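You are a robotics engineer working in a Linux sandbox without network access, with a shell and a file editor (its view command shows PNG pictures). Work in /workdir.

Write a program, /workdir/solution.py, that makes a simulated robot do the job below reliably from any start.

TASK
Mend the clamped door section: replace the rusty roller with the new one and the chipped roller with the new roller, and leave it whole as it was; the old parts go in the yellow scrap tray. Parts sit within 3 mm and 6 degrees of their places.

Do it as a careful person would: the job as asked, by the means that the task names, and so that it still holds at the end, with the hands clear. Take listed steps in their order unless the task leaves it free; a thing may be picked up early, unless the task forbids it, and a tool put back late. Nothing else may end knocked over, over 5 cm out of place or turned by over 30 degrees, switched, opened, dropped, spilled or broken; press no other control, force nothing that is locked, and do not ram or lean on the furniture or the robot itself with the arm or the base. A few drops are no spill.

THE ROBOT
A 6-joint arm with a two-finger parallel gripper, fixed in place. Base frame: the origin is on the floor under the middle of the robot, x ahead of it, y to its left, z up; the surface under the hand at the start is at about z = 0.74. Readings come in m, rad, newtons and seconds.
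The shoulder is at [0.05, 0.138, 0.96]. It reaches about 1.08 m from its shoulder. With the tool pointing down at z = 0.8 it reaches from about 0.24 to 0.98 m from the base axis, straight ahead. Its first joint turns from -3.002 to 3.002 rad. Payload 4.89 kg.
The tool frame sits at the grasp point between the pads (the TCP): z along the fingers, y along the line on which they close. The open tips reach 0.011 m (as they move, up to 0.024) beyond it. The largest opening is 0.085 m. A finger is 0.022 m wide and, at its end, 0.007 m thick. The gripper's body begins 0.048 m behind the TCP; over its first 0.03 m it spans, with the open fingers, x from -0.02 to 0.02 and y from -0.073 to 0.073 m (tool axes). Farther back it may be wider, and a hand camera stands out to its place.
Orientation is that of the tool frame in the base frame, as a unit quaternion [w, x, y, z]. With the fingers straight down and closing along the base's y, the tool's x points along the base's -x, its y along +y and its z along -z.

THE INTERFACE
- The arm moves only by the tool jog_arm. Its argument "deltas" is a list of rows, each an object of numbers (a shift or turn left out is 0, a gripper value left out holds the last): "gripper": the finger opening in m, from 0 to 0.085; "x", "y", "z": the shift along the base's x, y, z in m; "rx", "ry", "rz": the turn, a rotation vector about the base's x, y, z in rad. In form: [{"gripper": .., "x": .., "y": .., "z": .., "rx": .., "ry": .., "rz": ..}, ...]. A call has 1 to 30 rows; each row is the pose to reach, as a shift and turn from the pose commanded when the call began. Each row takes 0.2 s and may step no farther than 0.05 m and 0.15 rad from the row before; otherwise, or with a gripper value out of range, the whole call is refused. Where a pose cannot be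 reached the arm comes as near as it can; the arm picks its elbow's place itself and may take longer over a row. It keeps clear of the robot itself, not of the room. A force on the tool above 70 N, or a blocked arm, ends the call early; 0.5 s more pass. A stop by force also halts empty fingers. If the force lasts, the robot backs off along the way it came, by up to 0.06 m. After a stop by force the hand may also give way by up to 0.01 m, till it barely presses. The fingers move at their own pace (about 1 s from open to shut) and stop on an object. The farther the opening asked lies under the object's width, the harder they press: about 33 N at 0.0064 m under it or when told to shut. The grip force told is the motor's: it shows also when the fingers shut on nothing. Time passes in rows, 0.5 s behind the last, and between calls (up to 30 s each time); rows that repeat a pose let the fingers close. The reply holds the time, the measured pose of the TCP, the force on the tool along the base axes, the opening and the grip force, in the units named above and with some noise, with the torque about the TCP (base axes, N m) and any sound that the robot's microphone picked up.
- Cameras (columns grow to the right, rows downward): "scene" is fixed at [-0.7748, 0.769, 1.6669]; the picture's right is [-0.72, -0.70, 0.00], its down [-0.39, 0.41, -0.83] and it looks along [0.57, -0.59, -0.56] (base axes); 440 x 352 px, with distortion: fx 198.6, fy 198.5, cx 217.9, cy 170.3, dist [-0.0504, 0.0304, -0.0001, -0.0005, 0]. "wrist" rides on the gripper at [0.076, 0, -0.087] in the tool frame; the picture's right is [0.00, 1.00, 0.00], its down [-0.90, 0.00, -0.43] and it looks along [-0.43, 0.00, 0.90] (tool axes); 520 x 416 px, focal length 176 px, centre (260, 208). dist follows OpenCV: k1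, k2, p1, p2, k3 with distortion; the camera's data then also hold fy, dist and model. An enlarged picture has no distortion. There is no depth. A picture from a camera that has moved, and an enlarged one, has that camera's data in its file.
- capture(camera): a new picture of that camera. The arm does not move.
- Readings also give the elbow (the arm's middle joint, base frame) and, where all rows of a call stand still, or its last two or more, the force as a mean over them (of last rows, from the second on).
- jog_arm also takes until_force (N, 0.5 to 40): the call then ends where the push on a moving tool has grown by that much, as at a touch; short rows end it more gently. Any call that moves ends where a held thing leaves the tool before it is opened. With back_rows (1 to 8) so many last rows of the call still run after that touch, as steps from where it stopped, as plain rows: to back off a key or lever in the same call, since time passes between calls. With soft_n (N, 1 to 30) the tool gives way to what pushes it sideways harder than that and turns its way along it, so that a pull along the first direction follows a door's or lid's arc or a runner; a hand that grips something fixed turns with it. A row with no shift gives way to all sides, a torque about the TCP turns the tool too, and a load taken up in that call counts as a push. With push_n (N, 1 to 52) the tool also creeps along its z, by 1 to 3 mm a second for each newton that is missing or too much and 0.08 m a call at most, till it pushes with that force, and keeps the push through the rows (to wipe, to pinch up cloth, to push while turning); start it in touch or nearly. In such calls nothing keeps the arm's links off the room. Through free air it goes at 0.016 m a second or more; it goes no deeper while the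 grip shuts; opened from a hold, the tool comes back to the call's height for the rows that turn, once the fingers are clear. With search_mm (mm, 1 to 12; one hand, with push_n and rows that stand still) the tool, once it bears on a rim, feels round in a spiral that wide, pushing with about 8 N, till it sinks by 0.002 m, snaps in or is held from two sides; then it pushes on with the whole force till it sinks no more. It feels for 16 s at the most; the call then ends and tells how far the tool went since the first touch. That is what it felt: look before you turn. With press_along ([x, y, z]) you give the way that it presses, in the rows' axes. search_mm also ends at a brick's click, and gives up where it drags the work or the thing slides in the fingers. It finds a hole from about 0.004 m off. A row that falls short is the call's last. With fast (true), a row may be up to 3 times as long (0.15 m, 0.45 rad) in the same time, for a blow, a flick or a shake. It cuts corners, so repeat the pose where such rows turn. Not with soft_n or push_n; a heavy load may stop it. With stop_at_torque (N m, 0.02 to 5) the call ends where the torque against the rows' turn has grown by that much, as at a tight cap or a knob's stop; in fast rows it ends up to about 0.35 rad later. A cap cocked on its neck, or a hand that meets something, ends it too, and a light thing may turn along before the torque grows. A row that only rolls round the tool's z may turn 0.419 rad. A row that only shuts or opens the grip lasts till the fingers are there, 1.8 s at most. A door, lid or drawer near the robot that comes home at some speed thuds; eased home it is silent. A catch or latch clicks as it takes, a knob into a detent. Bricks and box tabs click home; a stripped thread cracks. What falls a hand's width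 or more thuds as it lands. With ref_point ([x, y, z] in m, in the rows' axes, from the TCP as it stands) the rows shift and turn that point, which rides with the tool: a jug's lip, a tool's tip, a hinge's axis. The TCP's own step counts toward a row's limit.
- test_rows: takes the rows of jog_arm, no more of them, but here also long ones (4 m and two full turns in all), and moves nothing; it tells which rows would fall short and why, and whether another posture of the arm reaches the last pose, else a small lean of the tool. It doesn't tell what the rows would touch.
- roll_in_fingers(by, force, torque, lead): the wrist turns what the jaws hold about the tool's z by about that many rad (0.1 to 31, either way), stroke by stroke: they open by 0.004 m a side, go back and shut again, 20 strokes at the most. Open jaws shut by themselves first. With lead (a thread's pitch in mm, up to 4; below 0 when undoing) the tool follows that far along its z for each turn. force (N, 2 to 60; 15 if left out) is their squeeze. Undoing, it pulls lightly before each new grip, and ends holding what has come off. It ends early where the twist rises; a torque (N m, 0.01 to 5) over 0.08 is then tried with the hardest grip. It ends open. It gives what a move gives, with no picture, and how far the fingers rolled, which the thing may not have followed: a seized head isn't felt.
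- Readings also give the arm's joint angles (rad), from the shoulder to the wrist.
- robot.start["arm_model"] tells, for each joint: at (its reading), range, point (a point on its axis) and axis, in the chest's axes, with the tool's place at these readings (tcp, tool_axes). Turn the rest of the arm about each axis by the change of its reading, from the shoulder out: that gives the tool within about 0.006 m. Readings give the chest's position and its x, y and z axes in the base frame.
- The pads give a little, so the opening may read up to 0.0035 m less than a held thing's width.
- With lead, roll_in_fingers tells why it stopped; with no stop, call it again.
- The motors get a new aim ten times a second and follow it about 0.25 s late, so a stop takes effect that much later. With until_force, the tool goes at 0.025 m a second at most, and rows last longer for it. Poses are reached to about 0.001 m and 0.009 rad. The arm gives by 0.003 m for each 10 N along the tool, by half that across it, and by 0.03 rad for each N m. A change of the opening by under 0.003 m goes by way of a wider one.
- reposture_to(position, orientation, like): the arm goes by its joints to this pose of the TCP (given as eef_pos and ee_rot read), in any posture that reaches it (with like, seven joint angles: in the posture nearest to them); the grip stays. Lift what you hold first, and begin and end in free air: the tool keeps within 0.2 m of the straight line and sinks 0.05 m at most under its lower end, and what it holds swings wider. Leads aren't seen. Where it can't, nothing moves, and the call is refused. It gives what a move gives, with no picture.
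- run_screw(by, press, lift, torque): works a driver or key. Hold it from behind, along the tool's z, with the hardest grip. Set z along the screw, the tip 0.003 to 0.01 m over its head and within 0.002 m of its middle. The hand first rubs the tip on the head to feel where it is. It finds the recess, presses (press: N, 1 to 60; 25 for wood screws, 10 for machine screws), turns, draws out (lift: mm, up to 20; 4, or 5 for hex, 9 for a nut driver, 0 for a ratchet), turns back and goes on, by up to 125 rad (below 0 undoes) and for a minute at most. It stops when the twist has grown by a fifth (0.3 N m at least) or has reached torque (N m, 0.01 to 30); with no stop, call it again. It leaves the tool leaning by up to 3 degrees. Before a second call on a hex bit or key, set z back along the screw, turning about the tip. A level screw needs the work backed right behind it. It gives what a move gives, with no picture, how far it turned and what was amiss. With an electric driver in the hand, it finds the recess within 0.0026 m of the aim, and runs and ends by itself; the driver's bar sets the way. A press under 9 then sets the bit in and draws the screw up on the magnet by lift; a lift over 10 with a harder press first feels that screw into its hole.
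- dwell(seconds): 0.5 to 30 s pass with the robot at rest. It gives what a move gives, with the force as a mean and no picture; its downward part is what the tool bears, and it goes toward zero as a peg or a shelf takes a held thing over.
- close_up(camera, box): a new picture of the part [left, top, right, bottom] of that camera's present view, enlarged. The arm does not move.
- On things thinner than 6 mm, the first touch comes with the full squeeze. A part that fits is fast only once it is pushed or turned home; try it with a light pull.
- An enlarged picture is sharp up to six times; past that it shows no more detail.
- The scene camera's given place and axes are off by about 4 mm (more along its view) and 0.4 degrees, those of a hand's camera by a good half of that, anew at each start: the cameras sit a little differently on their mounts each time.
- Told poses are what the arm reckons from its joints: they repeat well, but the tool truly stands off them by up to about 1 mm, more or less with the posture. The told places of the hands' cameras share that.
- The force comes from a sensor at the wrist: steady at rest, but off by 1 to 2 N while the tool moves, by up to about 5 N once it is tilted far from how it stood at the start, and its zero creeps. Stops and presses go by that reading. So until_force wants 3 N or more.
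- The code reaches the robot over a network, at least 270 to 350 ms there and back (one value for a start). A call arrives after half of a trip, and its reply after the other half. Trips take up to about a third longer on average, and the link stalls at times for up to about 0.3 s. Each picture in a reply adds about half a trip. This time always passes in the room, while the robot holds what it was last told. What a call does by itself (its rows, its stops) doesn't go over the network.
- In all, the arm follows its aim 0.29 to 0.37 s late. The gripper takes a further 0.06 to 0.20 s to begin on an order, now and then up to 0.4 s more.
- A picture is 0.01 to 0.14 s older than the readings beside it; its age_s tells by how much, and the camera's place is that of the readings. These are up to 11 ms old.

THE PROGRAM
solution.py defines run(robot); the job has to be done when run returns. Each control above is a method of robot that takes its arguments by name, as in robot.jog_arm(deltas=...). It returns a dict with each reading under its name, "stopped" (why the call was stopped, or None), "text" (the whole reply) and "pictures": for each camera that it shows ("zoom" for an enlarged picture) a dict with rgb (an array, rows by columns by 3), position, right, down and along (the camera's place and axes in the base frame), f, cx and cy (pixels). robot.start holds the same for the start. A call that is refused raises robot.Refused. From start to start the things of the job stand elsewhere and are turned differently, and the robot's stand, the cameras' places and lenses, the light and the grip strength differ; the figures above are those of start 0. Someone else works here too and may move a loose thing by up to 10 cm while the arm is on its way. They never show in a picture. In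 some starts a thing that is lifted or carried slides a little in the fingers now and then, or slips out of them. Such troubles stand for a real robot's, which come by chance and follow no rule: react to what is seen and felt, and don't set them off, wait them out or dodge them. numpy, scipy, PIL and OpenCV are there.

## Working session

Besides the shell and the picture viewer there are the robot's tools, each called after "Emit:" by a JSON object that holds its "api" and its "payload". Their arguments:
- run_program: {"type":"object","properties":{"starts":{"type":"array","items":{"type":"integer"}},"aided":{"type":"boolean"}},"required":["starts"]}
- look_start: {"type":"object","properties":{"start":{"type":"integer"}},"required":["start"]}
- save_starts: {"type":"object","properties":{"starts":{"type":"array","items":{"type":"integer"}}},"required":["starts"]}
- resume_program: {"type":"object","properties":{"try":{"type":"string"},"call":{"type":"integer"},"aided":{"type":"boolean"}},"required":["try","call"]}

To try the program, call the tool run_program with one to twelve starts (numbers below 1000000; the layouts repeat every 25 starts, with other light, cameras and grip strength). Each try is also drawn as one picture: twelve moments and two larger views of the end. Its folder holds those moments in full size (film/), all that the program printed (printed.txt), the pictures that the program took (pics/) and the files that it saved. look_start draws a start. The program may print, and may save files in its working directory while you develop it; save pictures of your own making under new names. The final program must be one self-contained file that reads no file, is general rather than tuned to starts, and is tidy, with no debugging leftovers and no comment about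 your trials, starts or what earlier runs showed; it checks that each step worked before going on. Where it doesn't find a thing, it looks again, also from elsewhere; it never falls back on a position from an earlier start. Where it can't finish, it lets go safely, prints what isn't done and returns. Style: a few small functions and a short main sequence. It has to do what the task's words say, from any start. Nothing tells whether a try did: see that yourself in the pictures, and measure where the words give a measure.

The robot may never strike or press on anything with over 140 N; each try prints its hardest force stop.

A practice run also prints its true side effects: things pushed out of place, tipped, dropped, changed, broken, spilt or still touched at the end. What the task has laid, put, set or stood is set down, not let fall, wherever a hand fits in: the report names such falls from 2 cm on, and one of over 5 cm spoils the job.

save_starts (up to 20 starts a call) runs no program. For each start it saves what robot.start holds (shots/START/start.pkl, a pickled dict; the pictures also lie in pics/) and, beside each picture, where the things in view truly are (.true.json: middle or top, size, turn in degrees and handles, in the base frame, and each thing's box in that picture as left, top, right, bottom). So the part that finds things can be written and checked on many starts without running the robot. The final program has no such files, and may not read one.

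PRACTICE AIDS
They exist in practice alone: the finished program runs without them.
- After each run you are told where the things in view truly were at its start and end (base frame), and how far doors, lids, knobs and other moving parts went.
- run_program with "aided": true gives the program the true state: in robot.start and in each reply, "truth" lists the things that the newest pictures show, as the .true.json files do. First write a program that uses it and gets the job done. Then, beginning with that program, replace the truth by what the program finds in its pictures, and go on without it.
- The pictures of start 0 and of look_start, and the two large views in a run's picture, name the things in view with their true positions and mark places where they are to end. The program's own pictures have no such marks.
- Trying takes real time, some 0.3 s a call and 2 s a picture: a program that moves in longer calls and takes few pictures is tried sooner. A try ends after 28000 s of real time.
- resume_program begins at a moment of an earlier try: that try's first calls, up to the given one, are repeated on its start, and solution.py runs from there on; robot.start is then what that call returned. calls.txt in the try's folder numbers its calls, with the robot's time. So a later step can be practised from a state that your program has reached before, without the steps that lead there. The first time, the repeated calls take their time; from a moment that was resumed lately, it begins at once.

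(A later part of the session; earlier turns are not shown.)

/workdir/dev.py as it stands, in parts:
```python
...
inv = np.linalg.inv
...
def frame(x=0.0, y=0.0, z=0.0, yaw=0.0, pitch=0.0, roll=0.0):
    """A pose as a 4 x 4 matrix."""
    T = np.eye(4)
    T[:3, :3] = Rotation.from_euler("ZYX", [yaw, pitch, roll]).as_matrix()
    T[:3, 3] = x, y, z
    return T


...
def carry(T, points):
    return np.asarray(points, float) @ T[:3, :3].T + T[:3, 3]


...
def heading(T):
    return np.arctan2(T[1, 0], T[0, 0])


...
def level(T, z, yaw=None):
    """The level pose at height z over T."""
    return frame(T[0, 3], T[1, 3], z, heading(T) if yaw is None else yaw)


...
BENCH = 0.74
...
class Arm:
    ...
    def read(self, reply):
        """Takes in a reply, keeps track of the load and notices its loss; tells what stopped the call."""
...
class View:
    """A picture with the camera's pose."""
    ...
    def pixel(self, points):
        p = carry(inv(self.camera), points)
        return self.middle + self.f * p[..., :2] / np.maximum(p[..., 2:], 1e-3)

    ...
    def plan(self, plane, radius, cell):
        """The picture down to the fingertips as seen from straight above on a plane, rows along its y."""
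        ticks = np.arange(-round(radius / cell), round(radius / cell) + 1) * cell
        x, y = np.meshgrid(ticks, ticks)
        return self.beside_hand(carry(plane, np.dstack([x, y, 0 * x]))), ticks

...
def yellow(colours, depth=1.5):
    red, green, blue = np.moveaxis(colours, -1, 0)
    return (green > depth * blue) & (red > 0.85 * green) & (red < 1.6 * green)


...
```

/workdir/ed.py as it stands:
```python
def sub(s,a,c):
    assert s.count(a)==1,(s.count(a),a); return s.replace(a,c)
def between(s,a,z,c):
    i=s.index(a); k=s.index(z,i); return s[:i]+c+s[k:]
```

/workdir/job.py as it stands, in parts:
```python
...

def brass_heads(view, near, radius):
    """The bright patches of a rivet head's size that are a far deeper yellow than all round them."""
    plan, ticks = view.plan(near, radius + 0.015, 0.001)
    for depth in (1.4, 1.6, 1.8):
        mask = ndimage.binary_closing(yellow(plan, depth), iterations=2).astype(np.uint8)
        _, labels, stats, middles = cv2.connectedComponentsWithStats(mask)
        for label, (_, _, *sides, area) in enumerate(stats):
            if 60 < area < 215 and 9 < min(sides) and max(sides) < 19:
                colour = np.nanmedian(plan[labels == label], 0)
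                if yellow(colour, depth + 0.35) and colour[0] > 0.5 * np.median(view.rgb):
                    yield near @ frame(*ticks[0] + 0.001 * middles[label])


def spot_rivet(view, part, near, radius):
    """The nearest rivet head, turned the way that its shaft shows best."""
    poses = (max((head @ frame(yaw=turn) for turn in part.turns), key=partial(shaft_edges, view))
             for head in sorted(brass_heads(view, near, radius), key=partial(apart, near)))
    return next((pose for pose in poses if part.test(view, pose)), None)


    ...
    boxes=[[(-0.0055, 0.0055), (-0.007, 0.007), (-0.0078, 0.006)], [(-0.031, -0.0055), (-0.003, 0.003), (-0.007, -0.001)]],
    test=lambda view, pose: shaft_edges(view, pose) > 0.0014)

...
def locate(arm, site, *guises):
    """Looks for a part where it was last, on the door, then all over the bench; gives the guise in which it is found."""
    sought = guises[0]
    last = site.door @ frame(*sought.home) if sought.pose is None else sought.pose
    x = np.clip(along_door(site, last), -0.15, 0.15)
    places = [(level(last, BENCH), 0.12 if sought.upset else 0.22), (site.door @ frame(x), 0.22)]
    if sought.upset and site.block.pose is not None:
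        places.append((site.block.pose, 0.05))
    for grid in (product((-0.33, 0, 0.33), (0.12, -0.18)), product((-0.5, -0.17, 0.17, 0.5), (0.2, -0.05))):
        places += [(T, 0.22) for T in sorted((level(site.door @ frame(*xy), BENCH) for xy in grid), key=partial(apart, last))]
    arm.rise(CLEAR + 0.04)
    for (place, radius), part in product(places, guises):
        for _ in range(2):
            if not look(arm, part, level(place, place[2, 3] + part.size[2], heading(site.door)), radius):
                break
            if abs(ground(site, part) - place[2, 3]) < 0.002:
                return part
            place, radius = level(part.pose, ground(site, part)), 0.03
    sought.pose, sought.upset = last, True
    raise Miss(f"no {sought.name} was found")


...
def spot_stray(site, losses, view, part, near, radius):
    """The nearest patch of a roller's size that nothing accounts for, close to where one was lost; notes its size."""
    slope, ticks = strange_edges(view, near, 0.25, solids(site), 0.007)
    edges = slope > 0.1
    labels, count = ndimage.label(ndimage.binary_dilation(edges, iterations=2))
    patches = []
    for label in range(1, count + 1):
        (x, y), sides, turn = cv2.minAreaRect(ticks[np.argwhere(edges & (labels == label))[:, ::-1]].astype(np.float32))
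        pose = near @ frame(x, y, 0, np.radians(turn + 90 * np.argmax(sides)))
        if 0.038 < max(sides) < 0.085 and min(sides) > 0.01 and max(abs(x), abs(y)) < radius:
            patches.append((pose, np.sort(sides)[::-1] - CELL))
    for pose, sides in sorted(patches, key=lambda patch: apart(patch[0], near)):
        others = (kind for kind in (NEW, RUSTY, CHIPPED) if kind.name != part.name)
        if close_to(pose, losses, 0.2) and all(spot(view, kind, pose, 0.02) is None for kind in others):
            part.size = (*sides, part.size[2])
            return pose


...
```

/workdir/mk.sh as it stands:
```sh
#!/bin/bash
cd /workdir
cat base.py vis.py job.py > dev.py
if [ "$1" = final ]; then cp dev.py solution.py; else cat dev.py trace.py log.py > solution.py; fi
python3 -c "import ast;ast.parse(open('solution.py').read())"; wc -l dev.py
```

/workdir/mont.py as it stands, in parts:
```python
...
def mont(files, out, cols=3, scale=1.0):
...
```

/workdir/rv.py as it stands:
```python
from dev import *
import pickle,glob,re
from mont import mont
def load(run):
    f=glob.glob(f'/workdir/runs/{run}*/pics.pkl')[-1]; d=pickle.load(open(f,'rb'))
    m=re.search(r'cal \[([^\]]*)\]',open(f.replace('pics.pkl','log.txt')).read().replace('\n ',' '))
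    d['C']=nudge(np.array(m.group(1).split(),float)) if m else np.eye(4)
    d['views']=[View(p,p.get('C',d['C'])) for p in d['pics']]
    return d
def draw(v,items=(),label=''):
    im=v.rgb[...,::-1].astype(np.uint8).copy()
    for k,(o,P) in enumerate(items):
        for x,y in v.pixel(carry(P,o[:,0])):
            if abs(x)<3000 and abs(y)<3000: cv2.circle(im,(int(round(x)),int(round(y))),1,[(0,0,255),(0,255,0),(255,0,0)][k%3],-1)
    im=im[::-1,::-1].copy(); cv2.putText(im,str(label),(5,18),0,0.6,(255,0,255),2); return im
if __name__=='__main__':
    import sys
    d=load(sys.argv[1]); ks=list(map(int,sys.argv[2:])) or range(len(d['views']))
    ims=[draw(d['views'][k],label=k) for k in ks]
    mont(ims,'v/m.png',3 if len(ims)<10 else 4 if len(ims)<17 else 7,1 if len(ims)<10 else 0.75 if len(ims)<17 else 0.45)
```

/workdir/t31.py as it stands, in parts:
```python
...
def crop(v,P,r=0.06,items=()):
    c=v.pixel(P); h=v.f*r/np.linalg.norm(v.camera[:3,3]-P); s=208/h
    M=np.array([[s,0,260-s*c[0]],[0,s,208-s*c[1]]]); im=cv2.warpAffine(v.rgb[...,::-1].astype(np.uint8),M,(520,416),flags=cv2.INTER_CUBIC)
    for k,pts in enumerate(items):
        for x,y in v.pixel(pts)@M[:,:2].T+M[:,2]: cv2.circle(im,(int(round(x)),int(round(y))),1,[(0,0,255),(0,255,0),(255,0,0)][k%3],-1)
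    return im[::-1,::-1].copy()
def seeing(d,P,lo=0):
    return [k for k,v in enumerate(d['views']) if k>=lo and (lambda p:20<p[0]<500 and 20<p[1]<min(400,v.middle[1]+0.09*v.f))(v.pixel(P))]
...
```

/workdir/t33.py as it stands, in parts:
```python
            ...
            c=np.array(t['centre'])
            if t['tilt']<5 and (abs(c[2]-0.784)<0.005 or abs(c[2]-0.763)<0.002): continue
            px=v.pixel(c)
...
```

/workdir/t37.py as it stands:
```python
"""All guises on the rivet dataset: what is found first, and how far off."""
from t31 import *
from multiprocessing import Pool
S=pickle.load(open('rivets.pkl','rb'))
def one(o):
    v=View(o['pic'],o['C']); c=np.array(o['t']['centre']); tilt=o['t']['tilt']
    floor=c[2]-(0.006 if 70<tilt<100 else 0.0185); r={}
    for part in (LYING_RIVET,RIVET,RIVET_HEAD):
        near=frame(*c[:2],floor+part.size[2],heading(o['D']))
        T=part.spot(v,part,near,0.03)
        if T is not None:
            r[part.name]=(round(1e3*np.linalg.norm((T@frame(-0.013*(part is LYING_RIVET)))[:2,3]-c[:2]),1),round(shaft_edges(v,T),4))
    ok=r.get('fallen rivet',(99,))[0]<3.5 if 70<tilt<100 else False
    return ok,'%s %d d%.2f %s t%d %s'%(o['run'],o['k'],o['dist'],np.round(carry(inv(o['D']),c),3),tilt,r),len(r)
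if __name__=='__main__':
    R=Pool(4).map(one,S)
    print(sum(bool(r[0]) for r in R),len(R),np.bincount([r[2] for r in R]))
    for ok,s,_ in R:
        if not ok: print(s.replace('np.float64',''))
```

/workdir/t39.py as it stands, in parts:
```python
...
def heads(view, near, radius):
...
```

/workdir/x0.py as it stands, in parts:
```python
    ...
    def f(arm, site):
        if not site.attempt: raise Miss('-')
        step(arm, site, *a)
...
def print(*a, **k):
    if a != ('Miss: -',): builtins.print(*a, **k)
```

Emit:
{"api": "run_program", "payload": {"starts": [112,118,119], "aided": true}}

```text
start 112: the program ran to its end; ended at 569 s after 377 calls; force stops 0; side effects: none; picture: runs/044_start112/film.png
truly, at the start (base frame, m): new roller middle [0.586, 0.736, 0.749], turned -12.0 degrees; new roller middle [0.478, 0.523, 0.749], turned -8.0 degrees; cover strip middle [0.64, 0.541, 0.799], turned -45.0 degrees; rusty roller middle [0.516, 0.65, 0.777], turned -45.0 degrees; chipped roller middle [0.749, 0.417, 0.777], turned -45.0 degrees; yellow scrap tray top [0.861, 0.331, 0.744], turned -41.0 degrees; side plate middle [0.191, 0.906, 0.751], turned -45.0 degrees; plate rest middle [0.191, 0.906, 0.745], turned -45.0 degrees; end block middle [0.325, 0.885, 0.752], turned -42.0 degrees; rusty roller wheel middle [0.506, 0.641, 0.777], turned to 0.0 degrees (shut 0.0, open 360.0); spacer ring middle [0.278, 0.921, 0.744], turned -45.0 degrees
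truly, at the end (base frame, m): new roller middle [0.586, 0.736, 0.749], turned -12.0 degrees; new roller middle [0.478, 0.523, 0.749], turned -8.0 degrees; push rivet middle [0.756, 0.425, 0.784], turned -45.0 degrees; cover strip middle [0.477, 0.378, 0.747], turned -45.0 degrees; chipped roller middle [0.749, 0.417, 0.777], turned -45.0 degrees; yellow scrap tray top [0.861, 0.331, 0.744], turned -41.0 degrees; yellow scrap tray middle [0.861, 0.331, 0.755], turned -41.0 degrees; seal box middle [1.181, 0.503, 0.782], turned -49.0 degrees
truly, parts that move: rusty roller wheel turns from 0 (shut) to 360 (open) degrees: 0 at the start, 0 to 0 on the way, 0 at the end; new roller wheel turns from 0 (shut) to 360 (open) degrees: 0 at the start, 0 to 0 on the way, 0 at the end; chipped roller wheel turns from 0 (shut) to 360 (open) degrees: 0 at the start, 0 to 0 on the way, 0 at the end; new roller wheel turns from 0 (shut) to 360 (open) degrees: 0 at the start, 0 to 0 on the way, 0 at the end; new roller wheel turns from 0 (shut) to 360 (open) degrees: 0 at the start, 0 to 0 on the way, 0 at the end
0 pic 10 (-157, -42, 19, 'yaw', -90, 'tilt', 173) Miss: no fallen rivet was found
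Miss: no fallen rivet was found
Miss: no fallen rivet was found
Miss: no fallen rivet was found

start 118: the program ran to its end; ended at 938 s after 475 calls; force stops 0; side effects: none; picture: runs/044_start118/film.png
truly, at the start (base frame, m): new roller middle [0.446, 0.776, 0.749], turned -88.0 degrees; new roller middle [0.58, 0.737, 0.749], turned -38.0 degrees; cover strip middle [0.64, 0.541, 0.799], turned -45.0 degrees; rusty roller middle [0.516, 0.65, 0.777], turned -45.0 degrees; chipped roller middle [0.749, 0.417, 0.777], turned -45.0 degrees; yellow scrap tray top [0.943, 0.298, 0.744], turned -22.0 degrees
truly, at the end (base frame, m): new roller middle [0.446, 0.776, 0.749], turned -88.0 degrees; new roller middle [0.58, 0.737, 0.749], turned -38.0 degrees; push rivet middle [0.384, 0.713, 0.763], turned 34.0 degrees; cover strip middle [0.477, 0.379, 0.747], turned -45.0 degrees; rusty roller middle [0.516, 0.651, 0.777], turned -45.0 degrees; yellow scrap tray top [0.943, 0.298, 0.744], turned -22.0 degrees; new roller wheel middle [0.432, 0.776, 0.749], turned to 0.0 degrees (shut 0.0, open 360.0); rusty roller wheel middle [0.506, 0.641, 0.777], turned to -0.0 degrees (shut 0.0, open 360.0); end block middle [0.325, 0.885, 0.752], turned -42.0 degrees; spacer ring middle [0.278, 0.921, 0.744], turned -45.0 degrees; axle cap middle [0.343, 0.951, 0.747], turned -45.0 degrees; side plate middle [0.191, 0.906, 0.751], turned -45.0 degrees; plate rest middle [0.191, 0.906, 0.745], turned -45.0 degrees; knurled nut middle [0.308, 0.999, 0.746], turned -45.0 degrees; grooved wheel middle [0.239, 0.974, 0.746], turned -45.0 degrees; grease tub middle [0.516, 0.997, 0.775], turned -33.0 degrees
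truly, parts that move: rusty roller wheel turns from 0 (shut) to 360 (open) degrees: 0 at the start, 0 to 0 on the way, -0 at the end; chipped roller wheel turns from 0 (shut) to 360 (open) degrees: 0 at the start, 0 to 0 on the way, -0 at the end; new roller wheel turns from 0 (shut) to 360 (open) degrees: 0 at the start, 0 to 0 on the way, 0 at the end; new roller wheel turns from 0 (shut) to 360 (open) degrees: 0 at the start, 0 to 0 on the way, 0 at the end; new roller wheel turns from 0 (shut) to 360 (open) degrees: 0 at the start, 0 to 0 on the way, 0 at the end
0 pic 12 (-165, -51, 18, 'yaw', 7, 'tilt', 180) Miss: the rivet is not in the fingers
calls 61
1 pic 27 (207, -66, 18, 'yaw', -7, 'tilt', 0) calls 27
2 pic 34 (-311, -56, 36, 'yaw', -1, 'tilt', 81) Miss: the rivet is not in the fingers
calls 107
3 pic 62 (160, -123, 6, 'yaw', 172, 'tilt', 81) calls 47
4 pic 72 (-223, -88, 18, 'yaw', 15, 'tilt', 180) calls 43
5 pic 82 (-312, -99, 6, 'yaw', -123, 'tilt', 81) calls 47
6 pic 92 (-165, 1, 46, 'yaw', 79, 'tilt', 0) calls 18

start 119: the program ran to its end; ended at 1192 s after 682 calls; force stops 0; side effects: none; picture: runs/044_start119/film.png
truly, at the start (base frame, m): new roller middle [0.374, 0.697, 0.749], turned 58.0 degrees; new roller middle [0.514, 0.606, 0.749], turned -53.0 degrees; cover strip middle [0.64, 0.4, 0.799], turned -45.0 degrees; rusty roller middle [0.516, 0.509, 0.777], turned -45.0 degrees; chipped roller middle [0.749, 0.276, 0.777], turned -45.0 degrees; yellow scrap tray top [0.932, 0.292, 0.744], turned -52.0 degrees
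truly, at the end (base frame, m): new roller middle [0.374, 0.697, 0.749], turned 58.0 degrees; new roller middle [0.514, 0.606, 0.749], turned -53.0 degrees; push rivet middle [0.756, 0.283, 0.784], turned -45.0 degrees; cover strip middle [0.477, 0.237, 0.747], turned -45.0 degrees; chipped roller middle [0.75, 0.276, 0.777], turned -45.0 degrees; yellow scrap tray top [0.932, 0.292, 0.744], turned -52.0 degrees; yellow scrap tray middle [0.932, 0.292, 0.755], turned -52.0 degrees; seal box middle [1.181, 0.361, 0.782], turned -49.0 degrees
truly, parts that move: rusty roller wheel turns from 0 (shut) to 360 (open) degrees: 0 at the start, 0 to 0 on the way, 0 at the end; chipped roller wheel turns from 0 (shut) to 360 (open) degrees: 0 at the start, 0 to 3 on the way, 3 at the end; new roller wheel turns from 0 (shut) to 360 (open) degrees: 0 at the start, 0 to 0 on the way, 0 at the end; new roller wheel turns from 0 (shut) to 360 (open) degrees: 0 at the start, 0 to 0 on the way, 0 at the end; new roller wheel turns from 0 (shut) to 360 (open) degrees: 0 at the start, 0 to 0 on the way, 0 at the end
0 pic 10 (162, -42, 6, 'yaw', -2, 'tilt', 81) calls 25
1 pic 16 (58, -71, 6, 'yaw', -11, 'tilt', 81) calls 48
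2 pic 26 (-318, -100, 7, 'yaw', 0, 'tilt', 87) calls 47
3 pic 36 (179, -211, 6, 'yaw', 26, 'tilt', 81) calls 61
4 pic 52 (101, -69, 6, 'yaw', -81, 'tilt', 81) calls 47
5 pic 61 (-289, -62, 48, 'yaw', 191, 'tilt', 0) Miss: no fallen rivet was found
Miss: no fallen rivet was found
Miss: no fallen rivet was found
Miss: no fallen rivet was found
```

```bash
cd /workdir && cat > t35.py <<'E'
from t31 import *
ims=[]
for run,k,xyz in (('044_start112',11,(-0.157,-0.042,0.759)),('044_start119',62,(-0.289,-0.062,0.80)),('044_start118',35,(-0.311,-0.056,0.776))):
    a=load(run); P=carry(a['D'],xyz); ks=seeing(a,P,k); ks=[k for k in ks if a['views'][k].camera[2,3]>1.1]
    for k in ks[:3]:
        v=a['views'][k]; print(run,k,np.round(carry(inv(a['D']),v.camera[:3,3]),3))
        for z in (0.7478,P[2]):
            near=frame(*P[:2],z,heading(a['D'])); plan,ticks=v.plan(near,0.04,0.001)
            for depth in (1.4,1.6,1.8):
                mask = ndimage.binary_closing(yellow(plan, depth), iterations=2).astype(np.uint8)
                _, labels, stats, middles = cv2.connectedComponentsWithStats(mask)
                print('   ',round(z,3),depth,[(int(w),int(h),int(ar),round(float((lambda c:c[1]/c[2])(np.nanmedian(plan[labels==l],0))),2)) for l,(_,_,w,h,ar) in enumerate(stats) if l and ar>30])
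        ims.append(crop(v,P,0.04))
mont(ims,'v/m.png',3,0.8)
E
python3 t35.py
```

```text
044_start112 13 [-0.165 -0.166  1.128]
    0.748 1.4 [(14, 14, 107, 1.79)]
    0.748 1.6 [(13, 12, 73, 1.96)]
    0.748 1.8 [(12, 11, 47, 1.99)]
    0.759 1.4 [(14, 13, 100, 1.74)]
    0.759 1.6 [(12, 12, 72, 1.85)]
    0.759 1.8 [(11, 10, 44, 1.95)]
044_start112 14 [-0.156 -0.118  1.127]
    0.748 1.4 [(14, 15, 123, 1.58)]
    0.748 1.6 [(13, 11, 68, 1.72)]
    0.748 1.8 []
    0.759 1.4 [(14, 15, 118, 1.61)]
    0.759 1.6 [(13, 11, 68, 1.75)]
    0.759 1.8 []
044_start112 15 [-0.165 -0.166  1.128]
    0.748 1.4 [(14, 13, 104, 1.69)]
    0.748 1.6 [(12, 11, 72, 1.77)]
    0.748 1.8 [(11, 8, 39, 1.9)]
    0.759 1.4 [(14, 12, 103, 1.67)]
    0.759 1.6 [(12, 11, 71, 1.73)]
    0.759 1.8 [(11, 7, 37, 1.86)]
044_start119 64 [-0.29  -0.176  1.126]
    0.748 1.4 [(47, 52, 2288, 1.56)]
    0.748 1.6 [(11, 19, 82, 1.6), (33, 32, 480, 2.31)]
    0.748 1.8 [(8, 8, 46, 3.31), (17, 19, 256, 2.78)]
    0.8 1.4 [(46, 45, 1940, 1.56)]
    0.8 1.6 [(12, 24, 175, 1.6), (29, 28, 368, 2.25)]
    0.8 1.8 [(7, 7, 32, 3.69), (15, 16, 191, 2.77)]
044_start119 65 [-0.29  -0.177  1.126]
    0.748 1.4 [(47, 52, 2282, 1.57)]
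    0.748 1.6 [(14, 17, 110, 1.6), (47, 34, 670, 1.96)]
    0.748 1.8 [(7, 7, 44, 2.85), (17, 20, 266, 2.72)]
    0.8 1.4 [(46, 45, 1912, 1.57)]
    0.8 1.6 [(46, 36, 731, 1.67), (9, 7, 33, 1.6)]
    0.8 1.8 [(23, 21, 239, 2.71)]
044_start119 66 [-0.15  -0.075  1.125]
    0.748 1.4 [(49, 48, 2076, 1.64)]
    0.748 1.6 [(39, 43, 1360, 1.7)]
    0.748 1.8 [(21, 19, 307, 2.58)]
    0.8 1.4 [(67, 41, 2565, 1.67)]
    0.8 1.6 [(58, 38, 1941, 1.69)]
    0.8 1.8 [(18, 17, 222, 2.65)]
044_start118 37 [-0.311 -0.17   1.13 ]
    0.748 1.4 [(71, 50, 3183, 1.51)]
    0.748 1.6 [(21, 20, 304, 2.54), (5, 15, 42, 1.92)]
    0.748 1.8 [(19, 20, 265, 2.62), (5, 8, 31, 2.56)]
    0.776 1.4 [(69, 47, 2856, 1.52)]
    0.776 1.6 [(19, 19, 267, 2.54), (7, 14, 58, 2.19)]
    0.776 1.8 [(18, 18, 230, 2.72), (7, 7, 37, 2.31)]
044_start118 38 [-0.312 -0.17   1.129]
    0.748 1.4 [(71, 50, 3226, 1.52)]
    0.748 1.6 [(21, 20, 310, 2.53), (5, 9, 31, 3.89)]
    0.748 1.8 [(20, 20, 278, 2.62)]
    0.776 1.4 [(69, 47, 2875, 1.52)]
    0.776 1.6 [(19, 19, 265, 2.57), (8, 8, 47, 2.49)]
    0.776 1.8 [(18, 18, 225, 2.67), (7, 7, 39, 2.39)]
044_start118 39 [-0.148 -0.076  1.13 ]
    0.748 1.4 [(71, 47, 2940, 1.65)]
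    0.748 1.6 [(62, 46, 2157, 1.67)]
    0.748 1.8 [(25, 20, 293, 2.76)]
    0.776 1.4 [(77, 44, 3095, 1.66)]
    0.776 1.6 [(70, 43, 2422, 1.67)]
    0.776 1.8 [(23, 19, 270, 2.82), (7, 7, 32, 3.53)]
```

View /workdir/v/m.png

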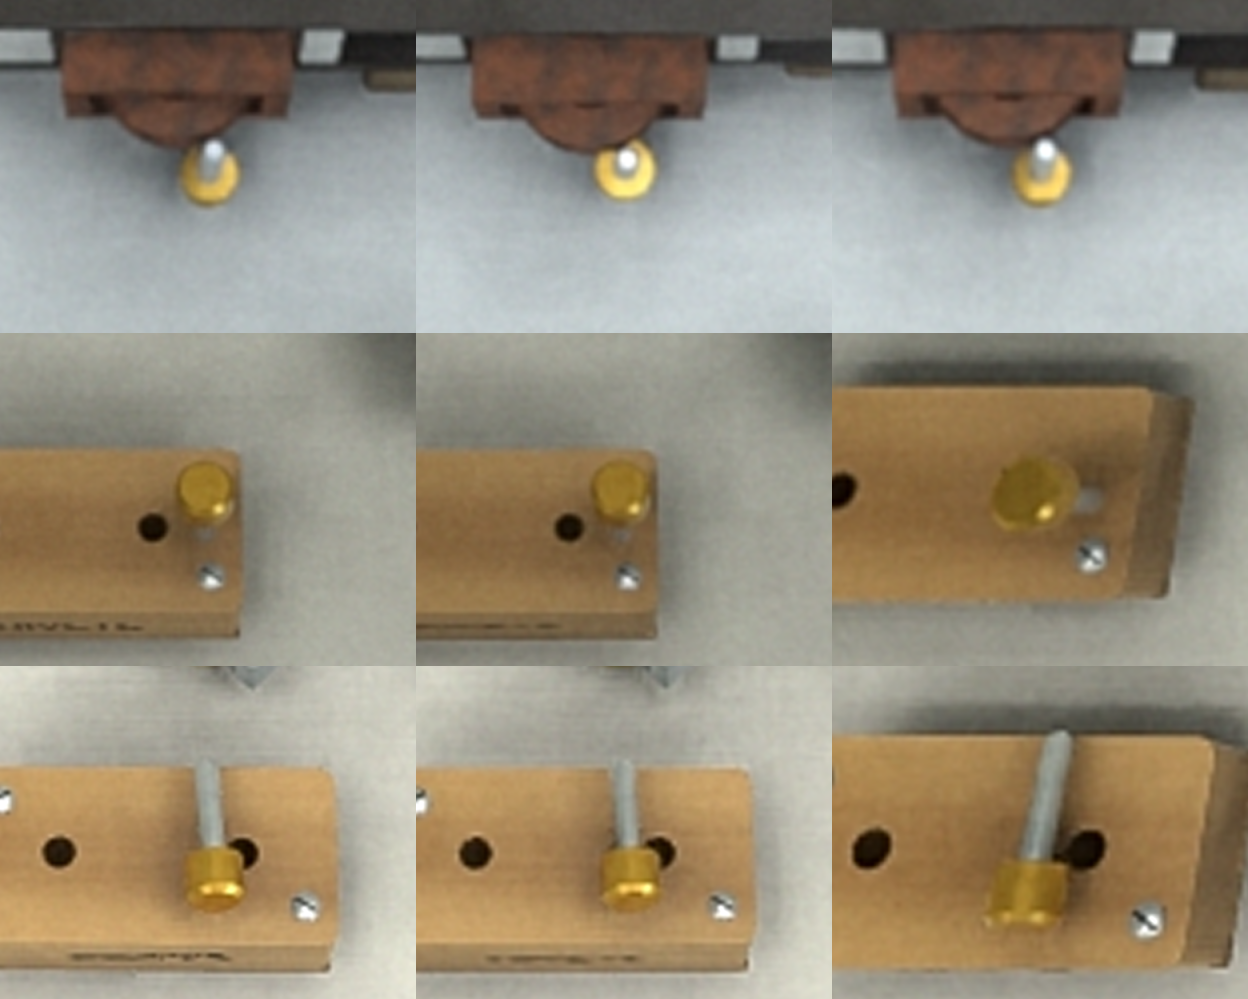

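```bash
cd /workdir && python3 t33.py && sed -i 's/for depth in (1.4, 1.6, 1.8):/for depth in (1.3, 1.55, 1.85, 2.15):/; s/yellow(colour, depth + 0.35)/yellow(colour, 1.2 * depth)/' job.py && ./mk.sh && python3 t37.py | sed 's/np.float32//g' | grep -v "^0[23].* t0 " ; python3 t44.py | head -3
```

```text
123 82 17
1160 dev.py
100 123 [  3   0  16 104]
042_start112 50 d0.02 [ 0.165 -0.015  0.81 ] t0 {}
042_start112 13 d0.06 [ 0.165 -0.015  0.81 ] t0 {}
043_start118 75 d0.00 [-0.223 -0.058  0.758] t180 {'rivet': ((8.0), (-0.0002)), "rivet's head": ((3.1), (-1e-04))}
043_start118 166 d0.05 [-0.223 -0.058  0.758] t180 {'rivet': ((8.3), (-1e-04)), "rivet's head": ((2.5), (-1e-04))}
043_start118 79 d0.11 [-0.223 -0.058  0.758] t180 {'rivet': ((3.6), (1e-04)), "rivet's head": ((0.8), (-0.0))}
044_start112 94 d0.00 [-0.157 -0.042  0.759] t173 {'fallen rivet': ((12.9), (0.0029)), "rivet's head": ((0.6), (-0.0018))}
044_start112 57 d0.17 [-0.157 -0.042  0.759] t173 {'fallen rivet': ((14.3), (0.0039)), 'rivet': ((16.0), (-0.0034)), "rivet's head": ((2.6), (-0.0034))}
044_start118 16 d0.02 [-0.165 -0.051  0.758] t180 {'rivet': ((5.1), (-0.0004)), "rivet's head": ((1.5), (-0.0004))}
044_start118 32 d0.00 [ 0.207 -0.066  0.758] t0 {'rivet': ((0.7), (-0.0002)), "rivet's head": ((4.3), (-0.0))}
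044_start118 30 d0.06 [ 0.207 -0.066  0.758] t0 {'rivet': ((1.3), (0.0)), "rivet's head": ((5.4), (-0.0))}
044_start118 31 d0.06 [ 0.207 -0.066  0.758] t0 {'rivet': ((1.5), (1e-04)), "rivet's head": ((5.4), (1e-04))}
044_start118 50 d0.17 [-0.311 -0.056  0.776] t81 {}
044_start118 76 d0.01 [-0.223 -0.088  0.758] t180 {'rivet': ((6.8), (-0.0)), "rivet's head": ((2.3), (-1e-04))}
170 1986
Counter({'axle cap': 73, 'new roller wheel': 59, 'flanged bush': 21, 'leaflet': 16, 'yellow scrap tray': 1})
('030_start163', 23, 'leaflet', array([-0.029,  0.35 ]))
```

```bash
cd /workdir && cat > t46.py <<'E'
from t31 import *
from multiprocessing import Pool
def feats(view, near, radius):
    plan, ticks = view.plan(near, radius + 0.015, 0.001); m=np.median(view.rgb,(0,1))
    for depth in (1.3, 1.55, 1.85, 2.15):
        mask = ndimage.binary_closing(yellow(plan, depth), iterations=2).astype(np.uint8)
        _, labels, stats, middles = cv2.connectedComponentsWithStats(mask)
        for label, (_, _, *sides, area) in enumerate(stats):
            if 60 < area < 215 and 9 < min(sides) and max(sides) < 19:
                c = np.nanmedian(plan[labels == label], 0)
                if yellow(c, 1.2*depth) and c[0] > 0.5 * np.median(view.rgb):
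                    w=c/m; yield near @ frame(*ticks[0] + 0.001 * middles[label]),[depth,area,area/np.prod(sides),w[0]/w[1],w[1]/w[2],max(sides)-min(sides)]
def one(f):
    run=f.split('/')[1]; out=[]
    try: d=load(run)
    except Exception: return []
    for k,(p,v) in enumerate(zip(d['pics'],d['views'])):
        if not 1.1<v.camera[2,3]<1.16 or p.get('load') or v.f<300 or not p.get('truth'): continue
        for T,F in feats(v,level(p['T'],BENCH+0.011,heading(d['D'])),0.22):
            px=v.pixel(T[:3,3]); dist=lambda t:np.linalg.norm(v.pixel(np.array(t.get('centre',t.get('top'))))-px)
            R=[t for t in p['truth'] if t['name']=='push rivet' and dist(t)<22]
            name=min(p['truth'],key=dist)['name']
            if R: name='RIVET %d'%(round(R[0]['tilt']/90)*90)
            out.append((name,F,run,k))
    return out
if __name__=='__main__':
    R=sum(Pool(4).map(one,[f for f in sorted(glob.glob('runs/*/pics.pkl')) if int(f[5:8])>=20]),[]); pickle.dump(R,open('/tmp/heads.pkl','wb'))
    np.set_printoptions(precision=2,suppress=True,linewidth=150)
    print('depth area fill r/g g/b oblong')
    for name in sorted({r[0] for r in R}):
        F=np.array([r[1] for r in R if r[0]==name]); print(name,len(F),np.unique(F[:,0],return_counts=True)[1],*np.nanpercentile(F[:,1:],[1,50,99],axis=0))
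E
python3 t46.py
```

```text
depth area fill r/g g/b oblong
RIVET 0 830 [116 200 221 293] [65.58  0.34  1.06  1.73  0.  ] [170.     0.78   1.26   2.47   1.  ] [213.     0.84   1.35   3.02   5.  ]
RIVET 180 229 [106  92  28   3] [62.    0.4   1.16  1.57  0.  ] [123.     0.58   1.22   1.83   1.  ] [185.44   0.7    1.29   2.41   3.  ]
RIVET 90 795 [224 220 197 154] [82.88  0.58  1.16  1.62  0.  ] [133.     0.83   1.25   2.24   1.  ] [207.06   0.97   1.31   2.81   4.06]
axle cap 84 [82  2] [62.83  0.21  1.48  1.47  0.  ] [102.5    0.37   1.6    1.62   1.  ] [145.02   0.56   1.66   1.89   6.  ]
flanged bush 23 [ 2 21] [177.44   0.61   1.34   2.5    0.  ] [200.     0.67   1.39   2.73   0.  ] [214.     0.77   1.42   2.97   1.  ]
leaflet 16 [12  4] [77.85  0.52  1.06  1.4   0.6 ] [130.5    0.58   1.08   1.48   5.5 ] [136.85   0.64   1.14   1.72   6.  ]
new roller wheel 70 [50 20] [62.69  0.36  1.09  1.45  0.  ] [118.     0.61   1.12   1.61   2.  ] [207.93   0.8    1.15   1.8    7.  ]
yellow scrap tray 1 [1] [68.    0.38  1.57  1.42  8.  ] [68.    0.38  1.57  1.42  8.  ] [68.    0.38  1.57  1.42  8.  ]
```

```bash
cd /workdir && python3 - <<'E'
from ed import *
s=open('job.py').read()
s=between(s,"def brass_heads(","def spot_rivet(",'''def brass_heads(view, near, radius):
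    """The patches of a rivet head's size and hue that are a far deeper yellow than all round them."""
    plan, ticks = view.plan(near, radius + 0.015, 0.001)
    plan /= np.median(view.rgb, (0, 1))
    for depth in (1.25, 1.5, 1.75, 2.0):
        mask = ndimage.binary_closing(yellow(plan, depth), iterations=2).astype(np.uint8)
        _, labels, stats, middles = cv2.connectedComponentsWithStats(mask)
        for label, (_, _, *sides, area) in enumerate(stats):
            if 60 < area < 215 and 9 < min(sides) and max(sides) < 19:
                red, green, blue = np.nanmedian(plan[labels == label], 0)
                if red > 0.5 and 1.15 < red / green < 1.37 and green > 1.2 * depth * blue:
                    yield near @ frame(*ticks[0] + 0.001 * middles[label])


''')
s=sub(s,'''        places += [(T, 0.22) for T in sorted((level(site.door @ frame(*xy), BENCH) for xy in grid), key=partial(apart, last))]
''','''        grid = [level(site.door @ frame(*xy), BENCH) for xy in grid]
        places += [(place, 0.22) for place in sorted(grid, key=partial(apart, last))]
''')
open('job.py','w').write(s)
E
sed -i 's/abs(c\[2\]-0.784)<0.005/abs(c[2]-0.784)<0.002/' t33.py; python3 t33.py; ./mk.sh; python3 t37.py | sed 's/np.float32//g' | grep -v "^0[23].* t0 " | cut -c1-140; python3 t44.py | head -2
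```

```text
127 84 18
1162 dev.py
99 127 [  5   3  13 106]
042_start112 50 d0.02 [ 0.165 -0.015  0.81 ] t0 {}
042_start112 13 d0.06 [ 0.165 -0.015  0.81 ] t0 {'rivet': ((1.5), (-1e-04))}
043_start112 13 d0.06 [ 0.105 -0.039  0.746] t81 {'fallen rivet': ((3.5), (0.006)), 'rivet': ((17.9), (-0.0024)), "rivet's head": ((12.7), (
043_start118 75 d0.00 [-0.223 -0.058  0.758] t180 {'rivet': ((8.1), (-1e-04)), "rivet's head": ((3.1), (-1e-04))}
043_start118 166 d0.05 [-0.223 -0.058  0.758] t180 {'rivet': ((8.5), (-1e-04)), "rivet's head": ((2.7), (-1e-04))}
043_start118 79 d0.11 [-0.223 -0.058  0.758] t180 {'rivet': ((3.7), (1e-04)), "rivet's head": ((0.8), (-1e-04))}
044_start112 94 d0.00 [-0.157 -0.042  0.759] t173 {'rivet': ((4.5), (-0.002))}
044_start112 57 d0.17 [-0.157 -0.042  0.759] t173 {'fallen rivet': ((14.2), (0.0029)), 'rivet': ((16.0), (-0.0035)), "rivet's head": ((3.0),
044_start118 16 d0.02 [-0.165 -0.051  0.758] t180 {'rivet': ((5.2), (-0.0004)), "rivet's head": ((1.6), (-0.0004))}
044_start118 32 d0.00 [ 0.207 -0.066  0.758] t0 {'rivet': ((0.7), (-0.0002)), "rivet's head": ((4.3), (-0.0))}
044_start118 30 d0.06 [ 0.207 -0.066  0.758] t0 {}
044_start118 31 d0.06 [ 0.207 -0.066  0.758] t0 {}
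044_start118 50 d0.17 [-0.311 -0.056  0.776] t81 {}
044_start118 76 d0.01 [-0.223 -0.088  0.758] t180 {'rivet': ((6.9), (-1e-04)), "rivet's head": ((2.3), (-1e-04))}
044_start119 156 d0.00 [-0.289 -0.062  0.788] t0 {}
044_start119 64 d0.04 [-0.289 -0.062  0.788] t0 {'fallen rivet': ((11.8), (0.0016)), 'rivet': ((0.7), (-0.0009)), "rivet's head": ((8.8), (-
044_start119 69 d0.15 [-0.289 -0.062  0.788] t0 {'fallen rivet': ((5.1), (0.0019)), 'rivet': ((0.9), (-0.0)), "rivet's head": ((10.6), (0.0)
4 1986
Counter({'flanged bush': 3, 'new roller wheel': 1})
```

```bash
cd /workdir && cat > t47.py <<'E'
from t31 import *
S=pickle.load(open('rivets.pkl','rb')); ims=[]
for run,k in (('044_start118',30),('044_start118',50),('044_start119',156),('044_start119',64),('044_start112',94)):
    o=[o for o in S if o['run']==run and o['k']==k][0]
    v=View(o['pic'],o['C']); c=np.array(o['t']['centre']); near=frame(*c[:2],c[2]+(0.0185 if o['t']['tilt']<10 else 0),heading(o['D']))
    plan,ticks=v.plan(near,0.045,0.001); plan/=np.median(v.rgb,(0,1)); print(run,k,np.median(v.rgb,(0,1)))
    for depth in (1.25,1.5,1.75,2.0):
        mask = ndimage.binary_closing(yellow(plan, depth), iterations=2).astype(np.uint8)
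        _, labels, stats, middles = cv2.connectedComponentsWithStats(mask)
        print('   ',depth,[(int(w),int(h),int(ar),*np.round((lambda c:(c[0],c[0]/c[1],c[1]/c[2]))(np.nanmedian(plan[labels==l],0).astype(float)),2).tolist()) for l,(_,_,w,h,ar) in enumerate(stats) if l and 30<ar<400])
E
python3 t47.py
```

```text
044_start118 30 [230. 227. 211.]
    1.25 [(14, 15, 170, 1.09, 1.06, 2.08)]
    1.5 [(14, 14, 151, 1.1, 1.06, 2.13)]
    1.75 [(13, 13, 126, 1.1, 1.05, 2.13)]
    2.0 [(11, 11, 95, 1.1, 1.05, 2.17)]
044_start118 50 [223. 223. 207.]
    1.25 []
    1.5 []
    1.75 [(23, 19, 248, 0.65, 1.32, 2.6)]
    2.0 [(21, 18, 206, 0.65, 1.32, 2.75)]
044_start119 156 [187. 188. 174.]
    1.25 []
    1.5 [(23, 16, 246, 0.83, 1.28, 2.15)]
    1.75 [(22, 16, 204, 0.87, 1.28, 2.3)]
    2.0 [(22, 15, 177, 0.95, 1.26, 2.57)]
044_start119 64 [171. 172. 160.]
    1.25 []
    1.5 [(18, 31, 228, 0.8, 1.31, 1.49), (23, 24, 295, 0.79, 1.29, 2.27)]
    1.75 [(14, 16, 176, 0.88, 1.29, 2.6)]
    2.0 [(14, 15, 153, 0.89, 1.29, 2.66)]
044_start112 94 [178. 186. 187.]
    1.25 [(16, 20, 168, 0.98, 1.15, 1.53)]
    1.5 [(14, 14, 95, 1.14, 1.18, 1.72)]
    1.75 [(11, 10, 37, 1.22, 1.18, 1.88)]
    2.0 []
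```

```bash
cd /workdir && python3 - <<'E'
from ed import *
s=open('job.py').read()
s=between(s,"def brass_heads(","def spot_rivet(",'''def brass_heads(view, near, radius):
    """The patches of a rivet head's size and hue that are a far deeper yellow than all round them."""
    plan, ticks = view.plan(near, radius + 0.015, 0.001)
    light = np.median(view.rgb, (0, 1))
    plan /= light
    for depth in (1.25, 1.5, 1.75, 2.0):
        mask = ndimage.binary_closing(yellow(plan, depth) & (plan[..., 0] > 0.35), iterations=2).astype(np.uint8)
        _, labels, stats, middles = cv2.connectedComponentsWithStats(mask)
        for label, (_, _, *sides, area) in enumerate(stats):
            if 60 < area < 215 and 9 < min(sides) and max(sides) < 22:
                red, green, blue = np.nanmedian(plan[labels == label], 0)
                glaring = red * light[0] > 240
                if (glaring or 1.14 < red / green < 1.37) and red > 0.5 and green > 1.2 * depth * blue:
                    yield near @ frame(*ticks[0] + 0.001 * middles[label])


''')
open('job.py','w').write(s)
E
./mk.sh; python3 t37.py | sed 's/np.float32//g' | grep -v "^0[23].* t0 " | cut -c1-140; python3 t44.py | head -2
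```

```text
1164 dev.py
100 127 [  1   1  17 108]
042_start112 50 d0.02 [ 0.165 -0.015  0.81 ] t0 {}
042_start112 13 d0.06 [ 0.165 -0.015  0.81 ] t0 {'rivet': ((1.5), (-1e-04))}
043_start112 13 d0.06 [ 0.105 -0.039  0.746] t81 {'fallen rivet': ((3.5), (0.006)), 'rivet': ((17.9), (-0.0024)), "rivet's head": ((12.7), (
043_start118 75 d0.00 [-0.223 -0.058  0.758] t180 {'rivet': ((8.1), (-1e-04)), "rivet's head": ((3.1), (-1e-04))}
043_start118 166 d0.05 [-0.223 -0.058  0.758] t180 {'rivet': ((8.5), (-1e-04)), "rivet's head": ((2.7), (-1e-04))}
043_start118 79 d0.11 [-0.223 -0.058  0.758] t180 {'rivet': ((3.7), (1e-04)), "rivet's head": ((0.8), (-1e-04))}
044_start112 94 d0.00 [-0.157 -0.042  0.759] t173 {'rivet': ((4.5), (-0.002)), "rivet's head": ((1.0), (-0.002))}
044_start112 57 d0.17 [-0.157 -0.042  0.759] t173 {'fallen rivet': ((14.2), (0.0029)), 'rivet': ((16.0), (-0.0035)), "rivet's head": ((3.0),
044_start118 16 d0.02 [-0.165 -0.051  0.758] t180 {'rivet': ((5.2), (-0.0004)), "rivet's head": ((1.6), (-0.0004))}
044_start118 32 d0.00 [ 0.207 -0.066  0.758] t0 {'rivet': ((0.7), (-0.0002)), "rivet's head": ((4.3), (-0.0))}
044_start118 30 d0.06 [ 0.207 -0.066  0.758] t0 {'rivet': ((1.4), (0.0)), "rivet's head": ((5.4), (0.0))}
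044_start118 31 d0.06 [ 0.207 -0.066  0.758] t0 {'rivet': ((1.5), (1e-04)), "rivet's head": ((5.4), (1e-04))}
044_start118 76 d0.01 [-0.223 -0.088  0.758] t180 {'rivet': ((6.9), (-1e-04)), "rivet's head": ((2.3), (-1e-04))}
044_start119 156 d0.00 [-0.289 -0.062  0.788] t0 {'fallen rivet': ((12.5), (0.0018)), 'rivet': ((0.6), (-0.0004)), "rivet's head": ((5.7), (
044_start119 64 d0.04 [-0.289 -0.062  0.788] t0 {'fallen rivet': ((11.8), (0.0016)), 'rivet': ((0.7), (-0.0009)), "rivet's head": ((8.8), (-
044_start119 69 d0.15 [-0.289 -0.062  0.788] t0 {'fallen rivet': ((5.1), (0.0019)), 'rivet': ((0.9), (-0.0)), "rivet's head": ((10.6), (0.0)
26 1986
Counter({'new roller wheel': 21, 'flanged bush': 5})
```

```bash
cd /workdir && sed -i 's/shaft_edges(view, pose) > 0.0014/shaft_edges(view, pose) > 0.0026/' job.py && ./mk.sh
```

```text
1164 dev.py
```

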